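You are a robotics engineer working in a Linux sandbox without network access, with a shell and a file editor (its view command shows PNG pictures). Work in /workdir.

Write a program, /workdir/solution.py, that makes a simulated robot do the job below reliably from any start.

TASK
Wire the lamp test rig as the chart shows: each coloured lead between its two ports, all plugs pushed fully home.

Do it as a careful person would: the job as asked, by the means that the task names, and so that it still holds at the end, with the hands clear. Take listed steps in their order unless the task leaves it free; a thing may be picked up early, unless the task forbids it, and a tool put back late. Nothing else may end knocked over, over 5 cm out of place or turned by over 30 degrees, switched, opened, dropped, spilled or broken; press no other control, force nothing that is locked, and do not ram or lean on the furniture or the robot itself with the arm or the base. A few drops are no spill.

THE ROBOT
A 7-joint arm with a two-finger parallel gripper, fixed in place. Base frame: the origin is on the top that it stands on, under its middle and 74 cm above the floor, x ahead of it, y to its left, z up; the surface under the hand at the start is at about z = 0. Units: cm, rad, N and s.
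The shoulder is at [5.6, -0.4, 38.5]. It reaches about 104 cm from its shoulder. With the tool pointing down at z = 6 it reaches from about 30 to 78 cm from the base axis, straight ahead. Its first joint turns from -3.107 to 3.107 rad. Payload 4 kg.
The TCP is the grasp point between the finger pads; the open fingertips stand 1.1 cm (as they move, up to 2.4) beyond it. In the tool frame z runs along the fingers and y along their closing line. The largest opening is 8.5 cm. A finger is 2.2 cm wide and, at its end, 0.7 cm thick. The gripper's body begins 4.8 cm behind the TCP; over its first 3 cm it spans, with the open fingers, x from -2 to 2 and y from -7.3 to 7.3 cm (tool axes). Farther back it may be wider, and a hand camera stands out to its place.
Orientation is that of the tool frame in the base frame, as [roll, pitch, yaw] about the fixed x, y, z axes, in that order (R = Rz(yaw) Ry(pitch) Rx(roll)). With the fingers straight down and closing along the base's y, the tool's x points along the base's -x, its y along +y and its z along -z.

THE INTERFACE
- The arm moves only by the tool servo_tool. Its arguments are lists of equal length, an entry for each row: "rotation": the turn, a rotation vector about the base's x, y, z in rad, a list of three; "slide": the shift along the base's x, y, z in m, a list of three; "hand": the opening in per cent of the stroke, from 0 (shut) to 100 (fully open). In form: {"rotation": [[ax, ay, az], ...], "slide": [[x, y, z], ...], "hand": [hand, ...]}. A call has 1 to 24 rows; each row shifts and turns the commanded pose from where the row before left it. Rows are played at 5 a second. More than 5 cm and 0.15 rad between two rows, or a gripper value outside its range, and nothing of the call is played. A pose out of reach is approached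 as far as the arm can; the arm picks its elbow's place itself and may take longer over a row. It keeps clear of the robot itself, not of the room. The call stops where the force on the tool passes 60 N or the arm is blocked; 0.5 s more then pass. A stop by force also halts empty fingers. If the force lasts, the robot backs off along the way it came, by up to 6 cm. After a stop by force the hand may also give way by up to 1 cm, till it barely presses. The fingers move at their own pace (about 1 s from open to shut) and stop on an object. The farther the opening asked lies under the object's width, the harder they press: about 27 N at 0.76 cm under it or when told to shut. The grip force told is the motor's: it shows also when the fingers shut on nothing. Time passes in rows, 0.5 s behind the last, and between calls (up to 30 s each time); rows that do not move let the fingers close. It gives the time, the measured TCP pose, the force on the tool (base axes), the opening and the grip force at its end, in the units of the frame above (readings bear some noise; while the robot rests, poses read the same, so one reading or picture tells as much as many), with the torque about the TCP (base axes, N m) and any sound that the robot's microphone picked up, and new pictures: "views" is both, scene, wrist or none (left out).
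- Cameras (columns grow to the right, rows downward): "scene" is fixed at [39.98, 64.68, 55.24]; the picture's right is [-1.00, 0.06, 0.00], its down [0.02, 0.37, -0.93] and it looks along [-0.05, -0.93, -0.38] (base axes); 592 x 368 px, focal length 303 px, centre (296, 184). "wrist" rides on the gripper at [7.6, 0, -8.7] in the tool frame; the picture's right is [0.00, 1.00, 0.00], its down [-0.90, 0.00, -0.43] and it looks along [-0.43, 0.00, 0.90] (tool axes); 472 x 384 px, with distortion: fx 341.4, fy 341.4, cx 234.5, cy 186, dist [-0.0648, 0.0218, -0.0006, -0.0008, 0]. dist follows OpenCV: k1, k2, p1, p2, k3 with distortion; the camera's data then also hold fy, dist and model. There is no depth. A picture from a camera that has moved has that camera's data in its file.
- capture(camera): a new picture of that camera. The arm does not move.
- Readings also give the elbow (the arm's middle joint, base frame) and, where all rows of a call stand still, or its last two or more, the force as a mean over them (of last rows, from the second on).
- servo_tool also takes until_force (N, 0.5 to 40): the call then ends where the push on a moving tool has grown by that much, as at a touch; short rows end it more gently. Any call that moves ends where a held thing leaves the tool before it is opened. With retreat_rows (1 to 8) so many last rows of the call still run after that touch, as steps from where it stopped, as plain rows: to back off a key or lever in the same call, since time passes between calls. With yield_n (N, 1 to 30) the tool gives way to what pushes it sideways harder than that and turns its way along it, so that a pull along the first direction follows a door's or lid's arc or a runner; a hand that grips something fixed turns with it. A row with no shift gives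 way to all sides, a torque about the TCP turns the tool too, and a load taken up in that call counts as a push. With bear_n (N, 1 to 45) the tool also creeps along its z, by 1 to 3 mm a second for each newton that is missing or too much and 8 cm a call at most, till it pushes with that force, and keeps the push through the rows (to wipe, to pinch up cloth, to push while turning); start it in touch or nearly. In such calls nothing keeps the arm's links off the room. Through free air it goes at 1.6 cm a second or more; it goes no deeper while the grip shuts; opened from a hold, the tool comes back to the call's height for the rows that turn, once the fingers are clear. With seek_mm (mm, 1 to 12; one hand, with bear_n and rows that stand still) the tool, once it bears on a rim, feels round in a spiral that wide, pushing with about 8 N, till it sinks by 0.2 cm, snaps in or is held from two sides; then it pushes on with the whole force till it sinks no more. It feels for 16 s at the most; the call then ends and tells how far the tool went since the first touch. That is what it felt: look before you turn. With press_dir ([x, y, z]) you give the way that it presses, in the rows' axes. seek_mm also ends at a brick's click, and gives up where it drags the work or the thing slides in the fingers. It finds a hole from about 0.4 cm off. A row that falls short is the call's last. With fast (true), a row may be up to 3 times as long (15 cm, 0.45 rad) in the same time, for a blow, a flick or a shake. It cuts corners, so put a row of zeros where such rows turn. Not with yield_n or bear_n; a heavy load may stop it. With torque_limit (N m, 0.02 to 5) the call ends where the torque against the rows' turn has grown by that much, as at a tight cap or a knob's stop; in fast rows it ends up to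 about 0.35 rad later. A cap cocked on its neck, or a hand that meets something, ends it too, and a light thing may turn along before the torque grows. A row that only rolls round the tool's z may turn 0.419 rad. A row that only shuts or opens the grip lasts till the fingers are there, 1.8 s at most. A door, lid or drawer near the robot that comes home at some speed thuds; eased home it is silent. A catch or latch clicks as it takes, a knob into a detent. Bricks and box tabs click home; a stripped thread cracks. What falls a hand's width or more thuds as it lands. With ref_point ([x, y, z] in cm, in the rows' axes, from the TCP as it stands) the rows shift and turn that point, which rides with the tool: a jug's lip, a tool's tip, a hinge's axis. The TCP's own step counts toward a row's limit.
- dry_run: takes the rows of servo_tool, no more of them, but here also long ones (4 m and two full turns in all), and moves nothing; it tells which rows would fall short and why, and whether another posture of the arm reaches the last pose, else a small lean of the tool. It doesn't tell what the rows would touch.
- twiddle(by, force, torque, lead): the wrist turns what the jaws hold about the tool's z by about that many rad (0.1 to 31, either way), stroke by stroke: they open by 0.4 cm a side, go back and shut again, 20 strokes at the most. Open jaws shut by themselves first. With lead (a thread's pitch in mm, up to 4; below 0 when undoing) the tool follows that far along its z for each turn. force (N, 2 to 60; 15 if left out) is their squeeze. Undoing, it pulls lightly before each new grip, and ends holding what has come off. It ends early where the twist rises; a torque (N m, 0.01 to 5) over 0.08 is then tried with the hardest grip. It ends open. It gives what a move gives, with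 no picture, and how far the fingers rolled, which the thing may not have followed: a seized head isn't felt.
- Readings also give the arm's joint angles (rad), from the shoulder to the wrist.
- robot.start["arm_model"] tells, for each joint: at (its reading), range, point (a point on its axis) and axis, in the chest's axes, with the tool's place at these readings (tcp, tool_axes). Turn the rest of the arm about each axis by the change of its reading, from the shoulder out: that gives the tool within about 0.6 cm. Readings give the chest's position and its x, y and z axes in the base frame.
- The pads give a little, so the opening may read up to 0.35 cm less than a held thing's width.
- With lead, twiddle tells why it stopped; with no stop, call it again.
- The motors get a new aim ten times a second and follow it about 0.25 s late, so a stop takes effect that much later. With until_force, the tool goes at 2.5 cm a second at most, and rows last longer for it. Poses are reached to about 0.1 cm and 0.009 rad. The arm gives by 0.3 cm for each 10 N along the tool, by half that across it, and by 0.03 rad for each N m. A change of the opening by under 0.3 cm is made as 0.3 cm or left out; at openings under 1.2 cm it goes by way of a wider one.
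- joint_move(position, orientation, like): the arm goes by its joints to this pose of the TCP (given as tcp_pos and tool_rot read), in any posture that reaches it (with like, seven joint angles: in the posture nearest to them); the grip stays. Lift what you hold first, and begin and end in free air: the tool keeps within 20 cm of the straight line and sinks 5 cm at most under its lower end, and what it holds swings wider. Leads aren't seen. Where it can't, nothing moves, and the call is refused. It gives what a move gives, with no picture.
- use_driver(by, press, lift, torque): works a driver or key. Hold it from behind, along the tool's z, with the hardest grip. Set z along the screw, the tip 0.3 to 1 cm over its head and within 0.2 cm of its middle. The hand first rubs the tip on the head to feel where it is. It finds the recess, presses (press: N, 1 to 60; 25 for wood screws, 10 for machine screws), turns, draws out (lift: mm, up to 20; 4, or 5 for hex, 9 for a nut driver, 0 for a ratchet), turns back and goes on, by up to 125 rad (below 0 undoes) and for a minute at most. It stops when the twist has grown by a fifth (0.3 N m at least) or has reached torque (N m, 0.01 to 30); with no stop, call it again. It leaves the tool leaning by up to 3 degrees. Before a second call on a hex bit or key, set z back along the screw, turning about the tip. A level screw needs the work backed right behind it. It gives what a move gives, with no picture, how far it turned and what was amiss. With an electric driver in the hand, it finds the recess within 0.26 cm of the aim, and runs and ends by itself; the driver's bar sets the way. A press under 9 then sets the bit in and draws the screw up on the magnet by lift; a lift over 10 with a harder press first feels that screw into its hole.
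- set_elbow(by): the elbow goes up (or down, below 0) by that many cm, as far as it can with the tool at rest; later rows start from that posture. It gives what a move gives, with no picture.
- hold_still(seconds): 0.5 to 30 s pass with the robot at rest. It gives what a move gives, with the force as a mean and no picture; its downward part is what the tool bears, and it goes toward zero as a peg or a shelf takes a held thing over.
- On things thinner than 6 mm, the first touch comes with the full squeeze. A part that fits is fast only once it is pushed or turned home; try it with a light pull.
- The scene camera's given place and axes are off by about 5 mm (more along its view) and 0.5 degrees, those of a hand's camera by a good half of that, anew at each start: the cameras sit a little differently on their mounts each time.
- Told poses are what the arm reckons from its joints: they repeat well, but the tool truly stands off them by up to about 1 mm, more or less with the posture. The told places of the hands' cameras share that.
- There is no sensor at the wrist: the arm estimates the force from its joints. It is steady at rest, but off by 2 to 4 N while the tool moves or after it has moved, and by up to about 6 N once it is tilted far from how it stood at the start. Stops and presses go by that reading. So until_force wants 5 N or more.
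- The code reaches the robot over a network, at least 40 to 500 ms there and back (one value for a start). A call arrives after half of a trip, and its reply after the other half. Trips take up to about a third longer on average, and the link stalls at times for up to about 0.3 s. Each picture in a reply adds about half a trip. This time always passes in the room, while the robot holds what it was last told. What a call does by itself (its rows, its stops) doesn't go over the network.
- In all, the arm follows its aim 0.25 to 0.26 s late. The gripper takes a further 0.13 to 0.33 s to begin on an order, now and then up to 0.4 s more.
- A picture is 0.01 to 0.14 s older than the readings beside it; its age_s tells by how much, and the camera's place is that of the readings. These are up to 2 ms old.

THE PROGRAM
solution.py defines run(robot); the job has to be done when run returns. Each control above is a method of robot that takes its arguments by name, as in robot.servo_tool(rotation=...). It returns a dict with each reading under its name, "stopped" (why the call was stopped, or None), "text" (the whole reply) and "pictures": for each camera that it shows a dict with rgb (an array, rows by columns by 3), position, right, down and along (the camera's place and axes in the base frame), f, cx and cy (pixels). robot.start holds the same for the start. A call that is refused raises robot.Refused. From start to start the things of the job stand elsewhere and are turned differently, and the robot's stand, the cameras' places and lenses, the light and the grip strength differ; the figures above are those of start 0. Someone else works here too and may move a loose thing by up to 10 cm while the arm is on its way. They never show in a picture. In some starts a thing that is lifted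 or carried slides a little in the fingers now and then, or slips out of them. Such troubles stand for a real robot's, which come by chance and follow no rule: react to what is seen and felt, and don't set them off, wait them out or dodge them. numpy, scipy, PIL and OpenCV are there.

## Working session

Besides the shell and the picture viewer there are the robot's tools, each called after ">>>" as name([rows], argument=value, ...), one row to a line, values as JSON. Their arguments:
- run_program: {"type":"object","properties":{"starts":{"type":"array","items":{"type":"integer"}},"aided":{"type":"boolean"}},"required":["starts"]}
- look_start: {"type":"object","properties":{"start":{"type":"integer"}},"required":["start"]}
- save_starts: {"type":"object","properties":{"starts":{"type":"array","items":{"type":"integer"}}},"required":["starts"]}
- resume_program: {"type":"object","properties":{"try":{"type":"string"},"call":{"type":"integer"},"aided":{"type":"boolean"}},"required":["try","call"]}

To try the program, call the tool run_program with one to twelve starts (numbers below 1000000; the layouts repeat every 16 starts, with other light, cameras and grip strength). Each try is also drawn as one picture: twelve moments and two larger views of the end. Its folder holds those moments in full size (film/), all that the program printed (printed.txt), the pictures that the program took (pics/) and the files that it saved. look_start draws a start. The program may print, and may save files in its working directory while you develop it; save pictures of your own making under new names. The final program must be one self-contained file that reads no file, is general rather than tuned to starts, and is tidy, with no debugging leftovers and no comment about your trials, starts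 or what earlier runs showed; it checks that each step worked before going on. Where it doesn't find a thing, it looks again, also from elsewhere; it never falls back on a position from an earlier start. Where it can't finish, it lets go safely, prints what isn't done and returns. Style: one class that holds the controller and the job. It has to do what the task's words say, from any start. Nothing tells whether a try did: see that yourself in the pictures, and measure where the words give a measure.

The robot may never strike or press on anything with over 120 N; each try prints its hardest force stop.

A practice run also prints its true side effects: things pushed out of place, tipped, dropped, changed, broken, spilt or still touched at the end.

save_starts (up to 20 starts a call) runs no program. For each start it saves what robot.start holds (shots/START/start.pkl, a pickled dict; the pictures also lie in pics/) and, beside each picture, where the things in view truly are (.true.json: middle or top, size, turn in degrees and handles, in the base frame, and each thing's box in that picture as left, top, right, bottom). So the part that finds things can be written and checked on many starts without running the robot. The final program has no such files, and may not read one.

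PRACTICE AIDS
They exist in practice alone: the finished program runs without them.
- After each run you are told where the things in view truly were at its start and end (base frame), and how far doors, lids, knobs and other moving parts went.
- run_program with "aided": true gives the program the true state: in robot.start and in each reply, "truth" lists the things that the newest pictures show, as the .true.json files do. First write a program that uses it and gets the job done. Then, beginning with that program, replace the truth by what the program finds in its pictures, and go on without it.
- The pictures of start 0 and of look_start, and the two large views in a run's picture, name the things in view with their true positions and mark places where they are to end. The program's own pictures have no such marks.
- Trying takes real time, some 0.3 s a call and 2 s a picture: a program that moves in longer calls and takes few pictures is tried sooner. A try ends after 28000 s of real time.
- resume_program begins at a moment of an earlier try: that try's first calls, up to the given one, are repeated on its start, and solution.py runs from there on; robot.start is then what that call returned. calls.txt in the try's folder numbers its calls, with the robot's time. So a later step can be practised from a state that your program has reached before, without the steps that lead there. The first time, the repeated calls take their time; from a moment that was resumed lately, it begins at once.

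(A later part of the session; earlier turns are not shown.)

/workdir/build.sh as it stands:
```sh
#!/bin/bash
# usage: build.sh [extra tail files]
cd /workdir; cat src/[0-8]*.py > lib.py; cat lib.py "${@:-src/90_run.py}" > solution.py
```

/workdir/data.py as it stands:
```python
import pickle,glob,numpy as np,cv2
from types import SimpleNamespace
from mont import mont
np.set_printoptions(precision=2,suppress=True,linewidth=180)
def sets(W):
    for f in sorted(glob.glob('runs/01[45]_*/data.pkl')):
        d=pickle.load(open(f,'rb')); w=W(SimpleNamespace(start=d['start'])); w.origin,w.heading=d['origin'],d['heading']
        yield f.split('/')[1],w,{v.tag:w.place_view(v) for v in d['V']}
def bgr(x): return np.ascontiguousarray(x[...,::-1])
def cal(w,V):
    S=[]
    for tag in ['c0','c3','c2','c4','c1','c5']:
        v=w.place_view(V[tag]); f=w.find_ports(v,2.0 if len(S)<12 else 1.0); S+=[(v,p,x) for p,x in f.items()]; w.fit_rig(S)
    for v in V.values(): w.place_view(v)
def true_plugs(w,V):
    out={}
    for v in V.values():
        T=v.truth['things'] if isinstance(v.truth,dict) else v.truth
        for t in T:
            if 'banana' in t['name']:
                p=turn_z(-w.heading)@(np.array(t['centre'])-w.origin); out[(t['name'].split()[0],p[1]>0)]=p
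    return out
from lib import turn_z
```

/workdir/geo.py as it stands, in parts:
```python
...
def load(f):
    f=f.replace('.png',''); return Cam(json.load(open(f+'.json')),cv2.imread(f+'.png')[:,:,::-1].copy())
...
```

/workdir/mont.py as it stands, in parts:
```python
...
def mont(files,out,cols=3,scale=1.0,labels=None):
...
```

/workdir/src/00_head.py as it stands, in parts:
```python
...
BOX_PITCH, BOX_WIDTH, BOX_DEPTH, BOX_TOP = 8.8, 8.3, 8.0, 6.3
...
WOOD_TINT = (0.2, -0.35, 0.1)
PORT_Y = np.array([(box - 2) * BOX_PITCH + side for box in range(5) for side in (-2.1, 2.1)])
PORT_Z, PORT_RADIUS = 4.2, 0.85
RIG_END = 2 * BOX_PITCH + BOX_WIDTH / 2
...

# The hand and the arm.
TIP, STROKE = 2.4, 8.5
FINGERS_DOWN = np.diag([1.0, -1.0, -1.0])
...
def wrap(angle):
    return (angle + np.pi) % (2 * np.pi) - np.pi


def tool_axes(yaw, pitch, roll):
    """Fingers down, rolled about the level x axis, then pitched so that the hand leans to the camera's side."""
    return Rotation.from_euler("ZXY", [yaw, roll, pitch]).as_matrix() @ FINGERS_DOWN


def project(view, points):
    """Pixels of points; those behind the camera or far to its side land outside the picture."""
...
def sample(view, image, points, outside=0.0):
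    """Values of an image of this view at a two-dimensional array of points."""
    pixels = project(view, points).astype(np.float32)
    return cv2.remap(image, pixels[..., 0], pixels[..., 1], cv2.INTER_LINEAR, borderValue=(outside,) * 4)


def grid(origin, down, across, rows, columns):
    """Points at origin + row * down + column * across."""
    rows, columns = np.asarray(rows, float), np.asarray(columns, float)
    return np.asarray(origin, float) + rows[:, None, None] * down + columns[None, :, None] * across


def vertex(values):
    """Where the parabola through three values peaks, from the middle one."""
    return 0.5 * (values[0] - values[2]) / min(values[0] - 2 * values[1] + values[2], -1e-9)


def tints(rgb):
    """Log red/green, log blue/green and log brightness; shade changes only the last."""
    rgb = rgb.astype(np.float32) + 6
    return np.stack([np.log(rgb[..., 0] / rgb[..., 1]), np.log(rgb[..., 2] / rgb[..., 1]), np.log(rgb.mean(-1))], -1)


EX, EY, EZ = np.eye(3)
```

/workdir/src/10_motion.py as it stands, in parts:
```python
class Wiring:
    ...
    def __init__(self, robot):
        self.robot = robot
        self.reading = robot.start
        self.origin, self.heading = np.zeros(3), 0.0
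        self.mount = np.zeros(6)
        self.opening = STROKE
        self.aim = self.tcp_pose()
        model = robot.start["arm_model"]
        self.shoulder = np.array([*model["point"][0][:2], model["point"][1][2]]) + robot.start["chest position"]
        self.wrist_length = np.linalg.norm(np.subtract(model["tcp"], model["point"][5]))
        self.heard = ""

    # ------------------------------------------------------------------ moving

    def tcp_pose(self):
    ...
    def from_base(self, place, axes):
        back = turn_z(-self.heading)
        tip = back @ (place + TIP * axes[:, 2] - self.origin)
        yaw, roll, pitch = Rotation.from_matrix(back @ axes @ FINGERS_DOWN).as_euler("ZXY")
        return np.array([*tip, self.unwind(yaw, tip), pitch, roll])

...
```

```bash
cd /workdir && python3 - <<'E'
import pickle
st=pickle.load(open('shots/0/start.pkl','rb')); print(st['arm_model'])
E
grep -h "joints allow" runs/0*/calls.txt runs/0*/printed.txt | head -5; head -c 1500 runs/009_start0/printed.txt; echo; tail -c 2500 runs/009_start0/printed.txt
```

```text
{'at': [-0.80634, 0.31294, 0.06283, 1.87972, -0.02321, 0.94946, -2.26212], 'range': [[-3.05433, 3.05433], [-2.19911, 2.19911], [-3.05433, 3.05433], [0.03491, 2.53073], [-3.05433, 3.05433], [-2.04204, 2.04204], [-3.05433, 3.05433]], 'point': [[6.0, 0.0, -12.83], [5.61, -0.37, 0.0], [9.63, -5.49, 20.02], [14.6, -9.75, 40.02], [25.89, -22.4, 27.88], [31.39, -29.03, 21.72], [31.4, -29.02, 4.97]], 'axis': [[0.0, 0.0, 1.0], [0.7218, 0.6921, 0.0], [-0.213, 0.2222, -0.9514], [0.7617, 0.6477, -0.0193], [-0.5181, 0.6267, 0.582], [0.7705, 0.6374, -0.0004], [0.0002, 0.0004, 1.0]], 'slides': [False, False, False, False, False, False, False], 'tcp': [31.4, -29.03, -9.23], 'tool_axes': [[-1.0, 0.0002, 0.0002], [0.0002, 1.0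, -0.0004], [-0.0002, -0.0004, -1.0]]}
joints allow a turn about the tool's z of: [0.698, -6.283]
joints allow a turn about the tool's z of: [3.84, -3.316]
joints allow a turn about the tool's z of: [3.665, -2.967]
joints allow a turn about the tool's z of: [3.84, -3.316]
joints allow a turn about the tool's z of: [4.189, -3.491]
[-0.6  -0.02 -0.11] t 46.2 [51.61, -18.13, 6.16] [3.14, -0.005, -0.004] F [-1.1, 1.0, -0.8] w 1.27 26.5 stop None ['mean force: [-1.05, 0.96, -0.72]']
[-0.6  0.   0. ] t 47.7 [51.06, -18.15, 6.09] [3.14, -0.009, -0.005] F [1.6, 1.9, -1.0] w 1.27 27.0 stop None ['mean force: [1.33, 1.96, -1.06]']
F4 t 49.2 [50.98, -18.13, 6.08] [3.14, -0.005, -0.003] F [2.7, 0.9, -1.6] w 1.27 27.0 stop None ['mean force: [2.7, 0.95, -1.56]']
F6 t 50.8 [50.89, -18.15, 6.1] [3.14, -0.009, -0.004] F [4.7, 0.5, -2.1] w 1.27 26.9 stop None ['mean force: [4.57, 0.46, -2.07]']
F6 t 52.4 [50.89, -18.15, 6.1] [3.14, -0.009, -0.004] F [4.6, 0.5, -2.1] w 1.27 26.8 stop None ['mean force: [4.6, 0.51, -2.12]']
F8 t 53.9 [50.58, -18.13, 6.06] [3.14, 0.004, -0.003] F [3.0, 0.0, -0.9] w 1.27 27.1 stop None ['mean force: [3.06, -0.02, -0.87]']
F8 t 55.6 [50.53, -18.11, 6.09] [3.138, -0.003, -0.002] F [6.4, -0.2, -3.1] w 1.27 26.6 stop None ['mean force: [6.4, -0.22, -2.99]']
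F10 t 57.3 [50.49, -18.12, 6.08] [-3.138, -0.002, 0.0] F [8.0, 0.3, -2.0] w 1.27 26.2 stop None ['mean force: [7.99, 0.24, -2.02]']
F10 t 58.9 [50.45, -18.14, 6.08] [-3.138, -0.004, 0.0] F [9.2, 0.3, -2.3] w 1.27 26.6 stop None ['mean force: [9.27, 0.28, -2.27]']
F12 t 60.4 [50.42, -18.13, 6.09] [-3.14, -0.007, 0.001] F [10.2, -1.3, -3.3] w 1.27 26.6 stop None ['mean force: [10.25, -1.31, -3.28]']
F14 t 62.1 [50.39, -18.13, 6.09] [3.142, -0.011, 0.002] F [11.6, -1.4, -4.1] w 1.27 27.0 stop None ['mean force: [11.6, -1.33, -4.2]']
F17 t 63.
[-0.6  -0.02 -0.11] t 46.2 [51.61, -18.13, 6.16] [3.14, -0.005, -0.004] F [-1.1, 1.0, -0.8] w 1.27 26.5 stop None ['mean force: [-1.05, 0.96, -0.72]']
[-0.6  0.   0. ] t 47.7 [51.06, -18.15, 6.09] [3.14, -0.009, -0.005] F [1.6, 1.9, -1.0] w 1.27 27.0 stop None ['mean force: [1.33, 1.96, -1.06]']
F4 t 49.2 [50.98, -18.13, 6.08] [3.14, -0.005, -0.003] F [2.7, 0.9, -1.6] w 1.27 27.0 stop None ['mean force: [2.7, 0.95, -1.56]']
F6 t 50.8 [50.89, -18.15, 6.1] [3.14, -0.009, -0.004] F [4.7, 0.5, -2.1] w 1.27 26.9 stop None ['mean force: [4.57, 0.46, -2.07]']
F6 t 52.4 [50.89, -18.15, 6.1] [3.14, -0.009, -0.004] F [4.6, 0.5, -2.1] w 1.27 26.8 stop None ['mean force: [4.6, 0.51, -2.12]']
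F8 t 53.9 [50.58, -18.13, 6.06] [3.14, 0.004, -0.003] F [3.0, 0.0, -0.9] w 1.27 27.1 stop None ['mean force: [3.06, -0.02, -0.87]']
F8 t 55.6 [50.53, -18.11, 6.09] [3.138, -0.003, -0.002] F [6.4, -0.2, -3.1] w 1.27 26.6 stop None ['mean force: [6.4, -0.22, -2.99]']
F10 t 57.3 [50.49, -18.12, 6.08] [-3.138, -0.002, 0.0] F [8.0, 0.3, -2.0] w 1.27 26.2 stop None ['mean force: [7.99, 0.24, -2.02]']
F10 t 58.9 [50.45, -18.14, 6.08] [-3.138, -0.004, 0.0] F [9.2, 0.3, -2.3] w 1.27 26.6 stop None ['mean force: [9.27, 0.28, -2.27]']
F12 t 60.4 [50.42, -18.13, 6.09] [-3.14, -0.007, 0.001] F [10.2, -1.3, -3.3] w 1.27 26.6 stop None ['mean force: [10.25, -1.31, -3.28]']
F14 t 62.1 [50.39, -18.13, 6.09] [3.142, -0.011, 0.002] F [11.6, -1.4, -4.1] w 1.27 27.0 stop None ['mean force: [11.6, -1.33, -4.2]']
F17 t 63.6 [50.32, -18.12, 6.11] [3.14, -0.005, 0.002] F [14.7, -0.4, -3.3] w 1.27 26.9 stop None ['mean force: [14.53, -0.49, -3.37]']
F20 t 65.3 [49.95, -18.14, 6.06] [-3.138, 0.005, 0.003] F [12.3, -0.6, -2.4] w 1.27 27.1 stop None ['mean force: [12.25, -0.75, -2.3]', 'heard: snap']
F22 t 66.9 [49.93, -18.13, 6.08] [-3.14, -0.005, 0.005] F [18.6, -0.8, -4.6] w 1.27 26.4 stop None ['mean force: [18.45, -0.72, -4.49]']
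F10 t 68.6 [49.93, -18.14, 6.08] [3.14, -0.002, -0.002] F [10.0, -0.3, -1.7] w 1.27 26.7 stop None ['mean force: [9.94, -0.29, -1.67]']
F0 t 70.1 [49.93, -18.14, 6.08] [3.14, -0.003, 0.0] F [1.8, 1.2, -1.7] w 1.27 26.5 stop None ['mean force: [2.32, 1.19, -1.69]']
grip t 71.8 [49.93, -18.17, 6.17] [3.14, -0.003, 0.0] F [0.0, 0.4, 1.2] w 2.6 0.0 stop None ['mean force: [0.43, 0.71, 0.22]']
[0. 0. 5.] t 73.3 [49.91, -18.14, 11.19] [3.14, -0.005, 0.0] F [-0.3, 0.0, -0.3] w 2.6 0.1 stop None []
```

```bash
cd /workdir && cat > src/30_chart.py <<'E'

    # ------------------------------------------------------------------ reading the chart

    @staticmethod
    def chart_ports(ink):
        """Centres and radius of the chart's row of ten port discs, supply first, or None."""
        depth = cv2.distanceTransform(np.uint8(ink > 0.33), cv2.DIST_L2, 5)
        count, _, stats, centres = cv2.connectedComponentsWithStats(np.uint8(depth > 3.6))
        width, height, area = stats[1:, 2], stats[1:, 3], stats[1:, 4]
        discs = centres[1:][(area >= 3) & (np.maximum(width, height) < np.minimum(1.8 * np.minimum(width, height) + 1, 18))]
        for last in discs:
            for first in discs[discs[:, 0] > last[0] + 200]:
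                along = (last - first) / np.linalg.norm(last - first)
                row = discs[abs((discs - first) @ [along[1], -along[0]]) < 4]
                row = row[np.argsort(-row[:, 0])]
                gaps = np.linalg.norm(np.diff(row, axis=0), axis=1)
                if len(row) == len(PORT_Y) and gaps.max() < 1.6 * gaps.min():
                    return row, np.median([depth[round(v), round(u)] for u, v in row]) + 0.5
        return None

    def read_chart(self, view):
        """The two ports of each lead, from the colour of the line that leaves each disc; None if unclear."""
        paper = cv2.blur(cv2.morphologyEx(view.rgb, cv2.MORPH_CLOSE, np.ones((31, 31))), (15, 15))
        share = (view.rgb.astype(np.float32) + 6) / (paper.astype(np.float32) + 6)
        ink = 1 - share.min(-1)
        row = self.chart_ports(ink)
        if row is None:
            return None
        centres, radius = row
        across = (centres[0] - centres[-1]) / np.linalg.norm(centres[0] - centres[-1])
        up = np.array([across[1], -across[0]])
        chart, names = {}, list(CHART_TINTS)
        for port, centre in enumerate(centres):
            lines = []
            for height in np.linspace(1.4, 3.0, 9) * radius:
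                u, v = np.round(centre + height * (up + np.linspace(-0.7, 0.7, 41)[:, None] * across)).astype(int).T
                u, v = np.clip(u, 0, ink.shape[1] - 1), np.clip(v, 0, ink.shape[0] - 1)
                darkest = np.argmax(ink[v, u])
                lines.append(share[v[darkest], u[darkest]])
            red, green, blue = np.median(lines, axis=0)
            is_plus = np.log(np.divide(*share[round(centre[1]), round(centre[0]), :2]))
            tint = np.log([red / green, blue / green])
            if min(red, green, blue) > 0.7:
                return None
            chart.setdefault(min(names, key=lambda name: np.linalg.norm(tint - CHART_TINTS[name])), []).append(port)
            if getattr(self, "dbg", 0): print(port, tint, is_plus, radius)
        return chart if sorted(map(len, chart.values())) == [2] * len(names) else None
E
python3 - <<'E'
p='/workdir/src/00_head.py'; s=open(p).read()
s=s.replace('''
# The hand and the arm.''','''CHART_TINTS = {"red": (0.9, 0.0), "yellow": (0.25, -0.9), "green": (-0.6, -0.35), "blue": (-0.4, 0.55), "black": (0, 0)}

# The hand and the arm.''')
open(p,'w').write(s)
E
./build.sh src/dev_collect.py; python3 - <<'E'
import sys; sys.path.insert(0,'/workdir')
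from lib import *; from data import *
for n,w,V in sets(Wiring):
    w.dbg=n[-2:] in('16','20')
    print(n,w.read_chart(V['chart']))
E
```

```text
014_start1 {'red': [0, 2], 'black': [1, 5], 'yellow': [3, 6], 'blue': [4, 9], 'green': [7, 8]}
0 [ 1.02 -0.09] 1.2416241 7.5
1 [ 0.06 -0.04] 0.009610695 7.5
2 [ 1.   -0.08] 1.1962585 7.5
3 [ 0.2  -0.94] 0.21121278 7.5
4 [-0.4   0.56] 0.7058791 7.5
5 [ 0.04 -0.06] -0.015198222 7.5
6 [ 0.21 -0.97] 0.6774455 7.5
7 [-0.64 -0.46] -0.42195636 7.5
8 [-0.61 -0.46] 0.40862367 7.5
9 [-0.37  0.54] -0.3216201 7.5
015_start16 {'red': [0, 2], 'black': [1, 5], 'yellow': [3, 6], 'blue': [4, 9], 'green': [7, 8]}
0 [ 1.1  -0.08] 1.2899038 7.5969
1 [-0.06  0.02] -0.014598857 7.5969
2 [ 1.13 -0.08] 1.2326754 7.5969
3 [ 0.2  -1.15] 0.19103271 7.5969
4 [-0.57  0.61] 0.6618682 7.5969
5 [-0.02  0.02] -0.044110704 7.5969
6 [ 0.2  -1.18] 0.64144486 7.5969
7 [-0.86 -0.53] -0.45706838 7.5969
8 [-0.84 -0.53] 0.51235247 7.5969
9 [-0.57  0.59] -0.21570429 7.5969
015_start20 {'red': [0, 2], 'black': [1, 5], 'yellow': [3, 6], 'blue': [4, 9], 'green': [7, 8]}
015_start23 {'red': [0, 2], 'black': [1, 5], 'yellow': [3, 6], 'blue': [4, 9], 'green': [7, 8]}
015_start24 {'red': [0, 2], 'black': [1, 5], 'yellow': [3, 6], 'blue': [4, 9], 'green': [7, 8]}
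015_start28 {'red': [0, 2], 'black': [1, 5], 'yellow': [3, 6], 'blue': [4, 9], 'green': [7, 8]}
015_start31 None
```

```bash
cd /workdir && sed -i '/is_plus/d' src/30_chart.py && cat > src/40_bench.py <<'E'

    # ------------------------------------------------------------------ finding plugs and cables

    def covered(self, view):
        """Mask of the picture's parts that show the fingers, the rig or plugs in their ports."""
        mask = np.zeros(view.rgb.shape[:2], np.uint8)
        blocks = [((-BOX_DEPTH - 1, -RIG_END - 0.2, 0), (0.1, RIG_END + 0.2, BOX_TOP + 0.2))]
        blocks += [((0, PORT_Y[port] - 0.8, PORT_Z - 0.8), (4.0, PORT_Y[port] + 0.8, PORT_Z + 0.8)) for port in self.filled]
        for low, high in blocks:
            for y in np.arange(low[1], high[1], 2.0):
                corners = np.array([(a, b, c) for a in (low[0], high[0]) for b in (y, min(y + 2, high[1]))
                                    for c in (low[2], high[2])])
                if np.all((corners - view.position) @ view.axes[:, 2] > 1):
                    cv2.fillConvexPoly(mask, cv2.convexHull(np.int32(project(view, corners))), 1)
        pose = self.from_base(*view.tcp)
        mask[int(project(view, pose[:3] + tool_axes(*pose[3:]) @ [1.3, 0, 0])[1]):] = 1
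        return mask

    def map_bench(self, view, height=PLUG_RADIUS):
        """Plan view of the bench: how much each cell looks like each lead, and which cells are seen."""
        cells = grid([*MAP_CORNER, height], EX, EY, *(np.arange(size) * CELL for size in MAP_SHAPE))
        hidden = sample(view, self.covered(view).astype(np.float32), cells, outside=1.0) > 0
        tint = sample(view, tints(cv2.GaussianBlur(view.rgb, (0, 0), 0.6)), cells)
        bench = ~hidden & (cells[..., 0] < self.bench_edge)
        middle = bench & (cells[..., 0] > 0) & (abs(cells[..., 1]) < RIG_END + 2)
        if middle.sum() > 4000:
            self.wood = np.median(tint[middle], axis=0)
        warm, cool, light = np.moveaxis(tint - np.float32(self.wood), -1, 0)
        wooden = np.float32(bench & (np.hypot(warm, cool) < 0.12))
        light = light - cv2.blur(light * wooden, (41, 41)) / (cv2.blur(wooden, (41, 41)) + 1e-3)
        colours = {"red": ramp(warm, 0.18, 0.4) * ramp(cool, -0.2, -0.05),
                   "yellow": ramp(-cool, 0.2, 0.45) * ramp(warm, -0.25, -0.1),
                   "green": ramp(-warm, 0.2, 0.42) * ramp(-cool, -0.2, -0.08),
                   "blue": ramp(cool, 0.44, 0.58) * ramp(-warm, 0.1, 0.25)}
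        hued = cv2.dilate(np.max(list(colours.values()), axis=0), np.ones((3, 3)))
        colours["black"] = ramp(cool, 0.08, 0.18) * ramp(-cool, -0.42, -0.34) * ramp(-light, 0.1, 0.3) * (1 - hued)
        return SimpleNamespace(colours={name: np.float32(share * ~hidden) for name, share in colours.items()},
                               seen=~hidden, wood=wooden > 0, cells=cells, view=view)

    @staticmethod
    def plug_pattern():
        """Weights for a plug that points along the rows: its parts count for it, the same colour beside it against."""
        along, across = np.mgrid[-50:51, -16:17] * CELL
        across = abs(across)
        body = (abs(along) < BODY / 2) & (across < PLUG_RADIUS)
        sleeve = (along <= -BODY / 2) & (along > -2.4) & (across < 0.35)
        cable = (along <= -2.4) & (across < 0.22)
        beside = (abs(along) < 2.3) & (across < 1.15) & ~body & ~sleeve & ((across > 0.25) | (along < 0))
        ahead = (along > 2.9) & (across < 0.5)
        parts = ((body, 0.62), (sleeve, 0.2), (cable, 0.18), (beside, -0.7), (ahead, -0.12))
        return cv2.GaussianBlur(np.float32(sum(weight * part / part.sum() for part, weight in parts)), (0, 0), 0.8)

    def find_plugs(self, plan, colour):
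        """Loose plugs of a colour, best first: the body's middle, the direction of the cable and a score."""
        own, pattern, plugs = plan.colours[colour], self.plug_pattern(), []
        others = np.max([share for name, share in plan.colours.items() if name != colour], axis=0)
        evidence = np.maximum(own, 0.35 * np.maximum(others, np.float32(~plan.seen)))
        bulk = cv2.blur(own, (13, 13))
        for _ in range(10):
            _, peak, _, spot = cv2.minMaxLoc(bulk)
            if peak < 0.55:
                break
            cv2.circle(bulk, spot, round(1.3 / CELL), 0, -1)

            def fit(angle):
                c, s = np.cos(angle), np.sin(angle)
                turn = np.array([[c, s], [-s, c]])
                patch = cv2.warpAffine(evidence, np.c_[turn, spot - turn @ [26, 66]], (53, 133),
                                       flags=cv2.INTER_LINEAR | cv2.WARP_INVERSE_MAP)
                _, score, _, corner = cv2.minMaxLoc(cv2.matchTemplate(patch, pattern, cv2.TM_CCORR))
                return score, angle, (spot + turn @ (np.array(corner) - [10, 16]))[::-1]

            rough = max(map(fit, np.arange(0, 2 * np.pi, 0.13)), key=lambda f: f[0])
            score, angle, cell = max(map(fit, rough[1] + np.linspace(-0.12, 0.12, 13)), key=lambda f: f[0])
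            place = np.array([*(MAP_CORNER + cell * CELL), plan.cells[0, 0, 2]])
            if score > 0.5:
                plugs.append(SimpleNamespace(colour=colour, place=place, yaw=wrap(angle + np.pi), score=score))
        plugs.sort(key=lambda plug: -plug.score)
        return [plug for k, plug in enumerate(plugs)
                if all(np.linalg.norm(plug.place - better.place) > 1.3 for better in plugs[:k])]
E
python3 - <<'E'
p='/workdir/src/00_head.py'; s=open(p).read()
s=s.replace('''
# The hand and the arm.''','''
# The plugs, and the plan view of the bench in which they are sought.
PLUG_RADIUS, BODY, PIN = 0.65, 2.8, 1.4
CELL, MAP_CORNER, MAP_SHAPE = 0.08, np.array([-6.0, -40.0]), (400, 1000)

# The hand and the arm.''')
s=s.replace('''def vertex(''','''def ramp(values, low, high):
    return np.clip((values - low) / (high - low), 0, 1)


def vertex(''')
open(p,'w').write(s)
p='/workdir/src/10_motion.py'; s=open(p).read()
s=s.replace('''        self.heard = ""
''','''        self.heard = ""
        self.wood, self.bench_edge = np.array([*WOOD_TINT[:2], 4.8]), 21.5
        self.filled = {}
''')
open(p,'w').write(s)
E
cat >> data.py <<'E'
from lib import CELL,MAP_CORNER,sample
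COL=dict(red=(0,0,255),yellow=(0,220,255),green=(0,200,0),blue=(255,80,0),black=(40,40,40))
def draw(plan,plugs=(),both=True):
    im=np.full(plan.seen.shape+(3,),235.); im[~plan.seen]=170
    for c,m in plan.colours.items(): im=im*(1-m[...,None])+m[...,None]*np.array(COL[c])
    im=im.astype(np.uint8); raw=bgr(sample(plan.view,plan.view.rgb,plan.cells))
    for p in plugs:
        d=np.array([np.cos(p.yaw),np.sin(p.yaw)]); n=np.array([-d[1],d[0]])
        pts=np.array([p.place[:2]+a*d+b*n for a,b in [(1.4,.65),(-1.4,.65),(-2.8,0),(-1.4,-.65),(1.4,-.65)]])
        q=np.int32(((pts-MAP_CORNER)/CELL)[:,::-1]*16)
        for x in (im,raw): cv2.polylines(x,[q],True,(255,0,255),1,cv2.LINE_AA,4)
        cv2.putText(im,f'{p.score:.2f}',tuple(int(k) for k in q[0]//16+[0,-12]),0,0.45,(120,0,120),1)
    return (raw,im)
E
./build.sh src/dev_collect.py; cat > t_plugs.py <<'E'
from lib import *; from data import *
import time,sys
ims=[]
for n,w,V in sets(Wiring):
    cal(w,V); P=true_plugs(w,V)
    for tag in ['survey','l1','l2']:
        t=time.time(); plan=w.map_bench(V[tag]); pl=[p for c in CHART_TINTS for p in w.find_plugs(plan,c)]
        s=''
        for p in pl:
            q=P[(p.colour,p.place[1]>0)]; d=np.array([np.cos(p.yaw),np.sin(p.yaw)]); e=(p.place-q)[:2]
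            s+=f' {p.colour[:3]}{p.score:.2f}({e@d:+.2f},{np.cross(np.r_[d,0],np.r_[e,0])[2]:+.2f})'
        print(n[-2:],tag[:2],f'{time.time()-t:.1f}',s)
        if tag=='survey': ims.append(draw(plan,pl)[1][40:380,60:920])
mont(ims,'v/a.png',2,1)
E
python3 t_plugs.py
```

```text
t1 su 1.4  red0.89(+0.27,-0.02) red0.88(+0.23,-0.00) yel0.88(+0.29,+0.01) yel0.88(+0.23,-0.04) yel0.66(+0.39,-17.65) yel0.61(+0.66,+17.63) gre0.88(+0.22,+0.01) gre0.87(+0.20,+0.02) blu0.82(+0.04,-0.01) blu0.81(+0.17,-0.08) bla0.57(-1.27,-0.03) bla0.57(-0.40,-0.03) bla0.52(-0.21,-0.09)
t1 l1 0.5  red0.89(+0.23,+0.02) yel0.82(+0.23,-0.04) blu0.85(+0.25,-0.08) bla0.69(+0.27,-0.09)
t1 l2 0.9  red0.88(+0.43,-0.11) yel0.60(-0.12,+18.70) yel0.58(+16.43,-1.94) yel0.57(+13.14,+8.78) yel0.52(+6.41,-16.07) yel0.52(+0.14,-18.60) blu0.86(+0.20,-0.02) bla0.64(+0.31,-0.05)
16 su 1.3  red0.88(+0.32,+0.04) red0.88(+0.14,+0.01) yel0.88(+0.40,+0.03) yel0.87(+0.21,-0.12) yel0.66(+0.45,-13.01) yel0.63(-0.49,+13.12) yel0.56(+8.11,+7.63) gre0.86(+0.06,-0.05) gre0.85(+0.22,+0.03) blu0.78(+0.28,+0.07) blu0.72(-0.01,-0.03) bla0.56(-2.35,-8.75) bla0.54(-1.18,+0.11) bla0.53(+1.56,+8.20) bla0.53(-0.74,-0.11) bla0.51(-0.16,+0.06)
16 l1 0.3  red0.89(+0.32,+0.02) blu0.84(+0.37,+0.08) bla0.55(+0.47,-0.01)
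16 l2 0.9  red0.87(+0.30,-0.04) yel0.66(+0.19,-0.27) yel0.60(-1.27,+13.84) yel0.56(+11.88,-0.86) yel0.56(+9.27,+6.25) yel0.53(-0.03,-13.69) yel0.53(+4.83,-12.69) blu0.84(+0.16,-0.04) bla0.51(+0.06,-0.12)
20 su 1.5  red0.88(+0.29,-0.01) red0.88(+0.29,-0.07) red0.53(+9.48,+1.26) red0.53(-12.19,-1.28) yel0.88(+0.29,-0.01) yel0.84(+0.28,+0.06) yel0.66(-7.93,-17.05) yel0.63(+7.61,+16.00) yel0.57(+16.53,+2.34) gre0.87(+0.30,-0.05) gre0.87(+0.16,+0.02) blu0.80(+0.16,-0.08) blu0.77(+0.21,-0.01) bla0.63(-3.97,+8.93) bla0.62(+3.70,-7.98) bla0.52(-0.33,-0.01) bla0.51(-0.22,+0.00)
20 l1 0.4  red0.89(+0.29,+0.07) yel0.77(+0.30,+0.13) blu0.84(+0.30,+0.07) bla0.71(+0.25,+0.04)
20 l2 1.0  red0.77(+0.40,-0.11) yel0.87(+0.38,-0.11) yel0.60(+7.22,+16.75) yel0.58(+13.52,-8.56) yel0.57(+16.58,+0.16) yel0.55(-5.83,-18.38) blu0.76(+0.25,-0.11) bla0.63(+0.32,-0.03)
23 su 1.4  red0.89(+0.45,-0.00) red0.87(-0.01,-0.02) yel0.87(+0.48,+0.05) yel0.87(-0.04,-0.09) yel0.65(+1.07,-11.45) yel0.63(-2.09,+11.80) yel0.56(+6.76,+6.56) gre0.87(+0.47,-0.01) gre0.86(-0.01,-0.08) blu0.81(+0.45,-0.04) blu0.80(+0.00,-0.06) bla0.64(-0.99,-11.25) bla0.63(+1.02,+11.11) bla0.53(-1.11,+0.04) bla0.53(-0.74,-0.09)
23 l1 0.5  red0.88(+0.45,+0.04) yel0.83(+0.56,+0.09) blu0.85(+0.53,+0.02) bla0.71(+0.58,+0.01)
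23 l2 0.9  red0.88(+0.07,-0.05) yel0.59(-2.57,+12.43) yel0.58(+10.50,+1.96) yel0.57(+6.84,+6.26) yel0.54(+7.66,-10.86) yel0.52(+2.24,-11.90) blu0.84(+0.09,-0.04) bla0.73(+0.07,-0.06) bla0.50(+10.33,-0.32)
24 su 1.4  red0.89(+0.23,+0.10) red0.89(+0.13,-0.15) yel0.88(+0.31,+0.05) yel0.88(+0.13,-0.12) yel0.66(-0.65,-12.18) yel0.63(-0.23,+12.24) yel0.56(+7.94,+6.16) gre0.88(+0.24,-0.12) gre0.88(+0.27,+0.06) blu0.81(+0.13,-0.11) blu0.81(+0.29,+0.15) bla0.62(-1.63,-13.90) bla0.60(+2.04,+13.44) bla0.53(-1.18,+0.10)
24 l1 0.5  red0.89(+0.23,+0.14) yel0.77(+0.39,+0.21) blu0.83(+0.45,+0.16) bla0.74(+0.38,+0.15)
24 l2 0.9  red0.88(+0.30,-0.18) yel0.82(+0.21,-0.15) yel0.59(-0.78,+13.07) yel0.58(+10.83,+0.09) yel0.57(+8.42,+5.26) yel0.52(+0.98,-12.85) blu0.86(+0.21,-0.17) bla0.69(+0.22,-0.13) bla0.50(+13.00,-0.68)
28 su 1.4  red0.88(+0.36,+0.19) red0.86(+0.15,-0.15) yel0.85(+0.39,+0.13) yel0.85(+0.20,-0.14) yel0.63(-0.88,-16.47) yel0.62(+0.56,+16.49) gre0.84(+0.33,+0.17) gre0.84(+0.10,-0.23) blu0.74(+0.32,+0.09) blu0.73(-0.05,-0.11) bla0.61(+0.38,+9.33) bla0.60(-0.67,-9.40) bla0.56(-0.38,-0.14) bla0.53(-0.15,+0.08)
28 l1 0.5  red0.88(+0.28,+0.23) yel0.90(+0.31,+0.13) blu0.83(+0.40,+0.05) bla0.72(+0.33,+0.16)
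28 l2 1.0  red0.87(+0.32,-0.13) yel0.58(+14.91,+0.65) yel0.57(+10.50,+9.14) yel0.57(-0.10,+17.39) blu0.84(+0.20,-0.10) bla0.73(+0.10,-0.14) bla0.55(+8.00,+1.18)
31 su 1.4  red0.71(+0.14,+0.23) red0.62(+0.45,-0.21) yel0.87(+0.13,-0.01) yel0.86(+0.31,-0.04) yel0.63(-2.01,-14.02) yel0.63(+1.03,+13.92) yel0.57(+10.27,+5.92) gre0.85(+0.03,+0.08) gre0.85(+0.33,-0.13) blu0.78(+0.04,+0.10) blu0.77(+0.24,-0.10) bla0.60(+0.15,-9.33) bla0.58(+0.15,+9.34) bla0.52(-1.48,+0.06)
31 l1 0.3  blu0.85(+0.13,+0.10) bla0.66(+0.08,+0.02)
31 l2 0.9  yel0.78(+0.37,-0.26) yel0.60(+11.41,+3.63) yel0.58(+12.53,+0.60) yel0.54(+0.80,+15.20) blu0.84(+0.40,-0.11) bla0.68(+0.20,-0.08) bla0.52(+8.10,+1.17)
```

View /workdir/v/a.png

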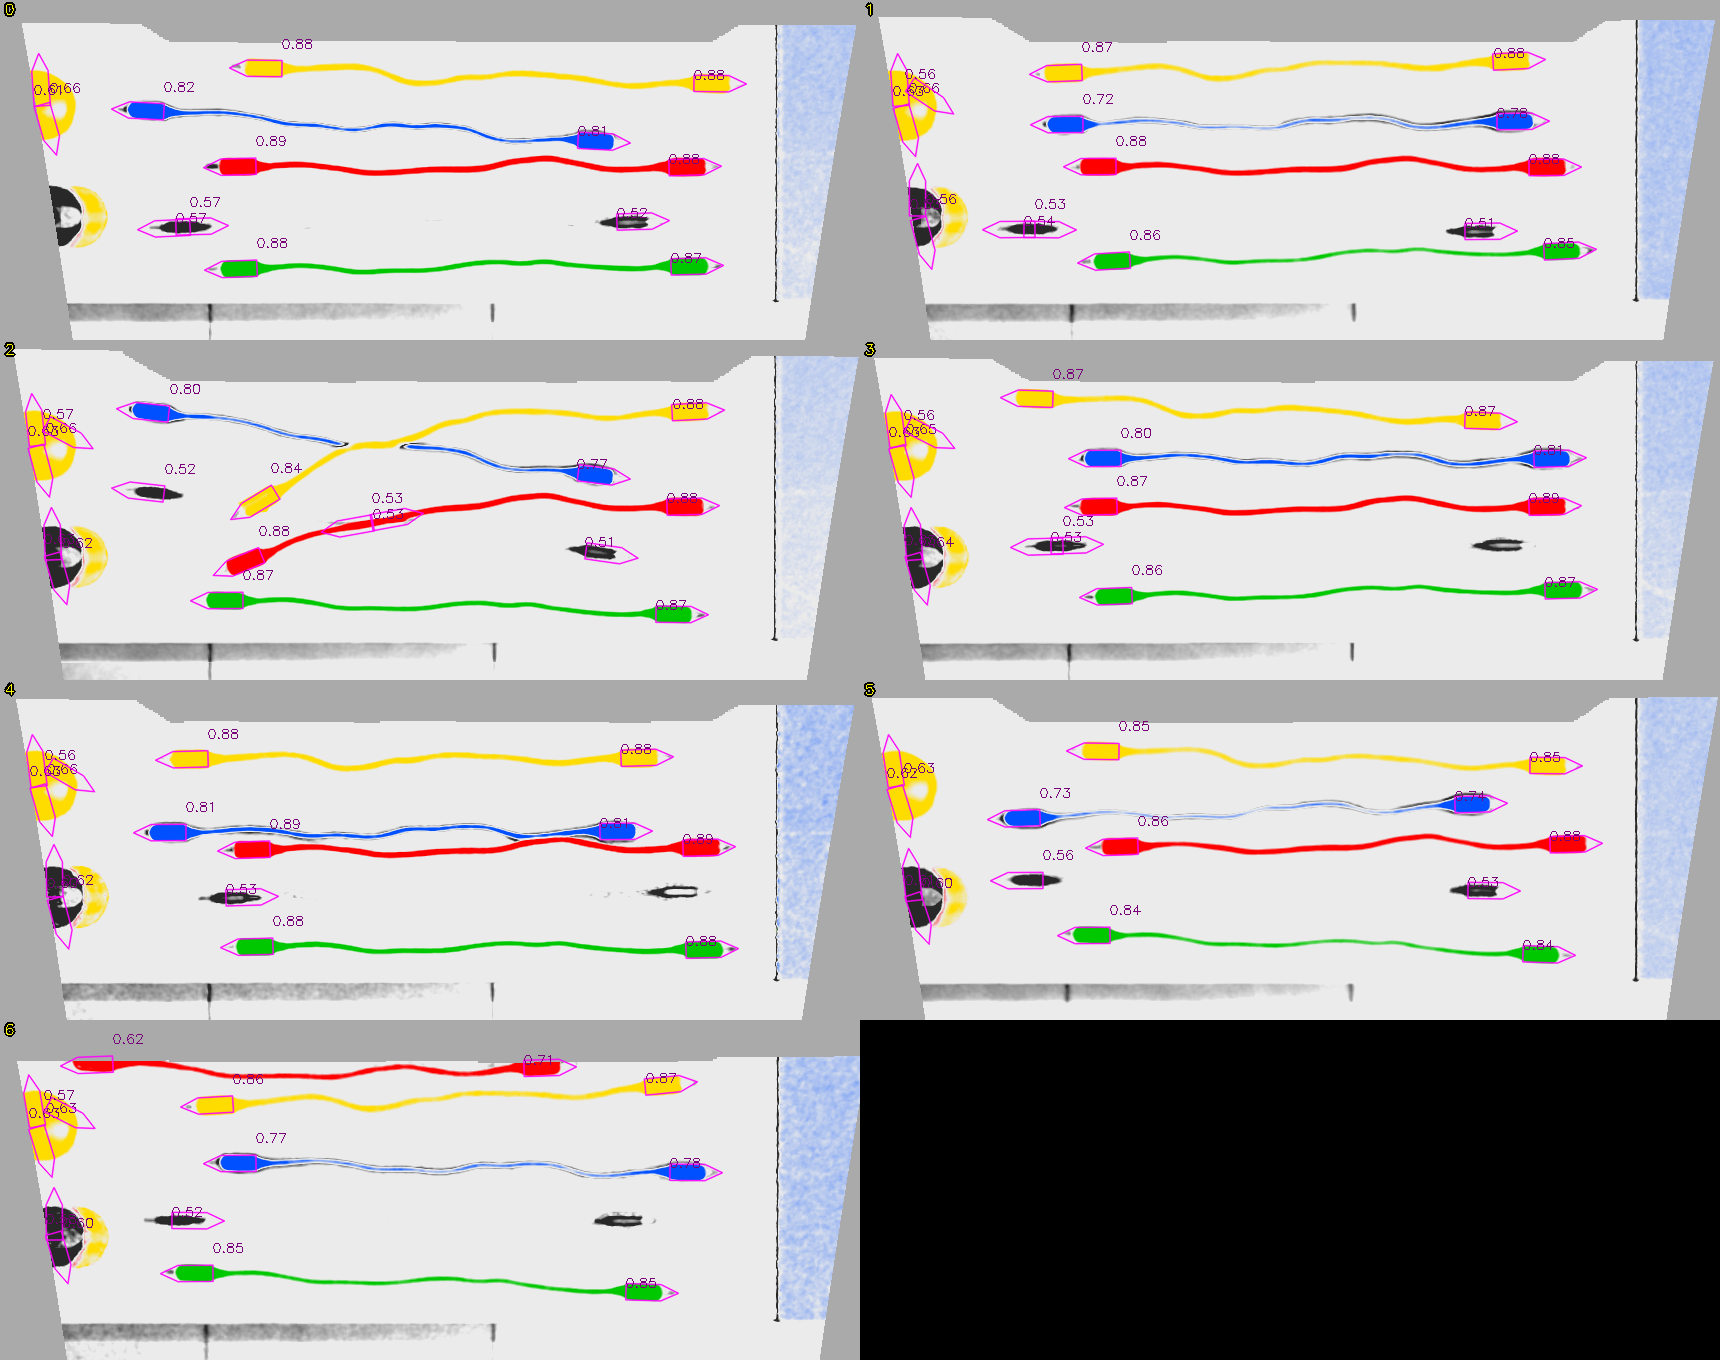

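```bash
cd /workdir && python3 - <<'E'
import sys; sys.path.insert(0,'/workdir')
from lib import *; from data import *
ims=[]
for n,w,V in sets(Wiring):
    if n[-2:] not in ('24','28','23'): continue
    cal(w,V)
    for tag in ['survey','l2']:
        v=V[tag]; plan=w.map_bench(v)
        tint=sample(v,tints(cv2.GaussianBlur(v.rgb,(0,0),0.6)),plan.cells)
        L=tint[...,2]; bg=cv2.blur(cv2.morphologyEx(cv2.blur(L,(5,5)),cv2.MORPH_CLOSE,cv2.getStructuringElement(cv2.MORPH_ELLIPSE,(33,33))),(9,9))
        sl=np.s_[70:330,80:480]
        g=lambda x,a,b:cv2.applyColorMap(np.uint8(255*ramp(x[sl],a,b)),cv2.COLORMAP_JET)
        ims+=[draw(plan)[0][sl],g(bg-L,0,1),g(tint[...,1]-w.wood[1],-0.2,0.6),g(tint[...,0]-w.wood[0],-0.4,0.4)]
mont(ims,'v/a.png',4,1)
E
```

```text
(no output)
```

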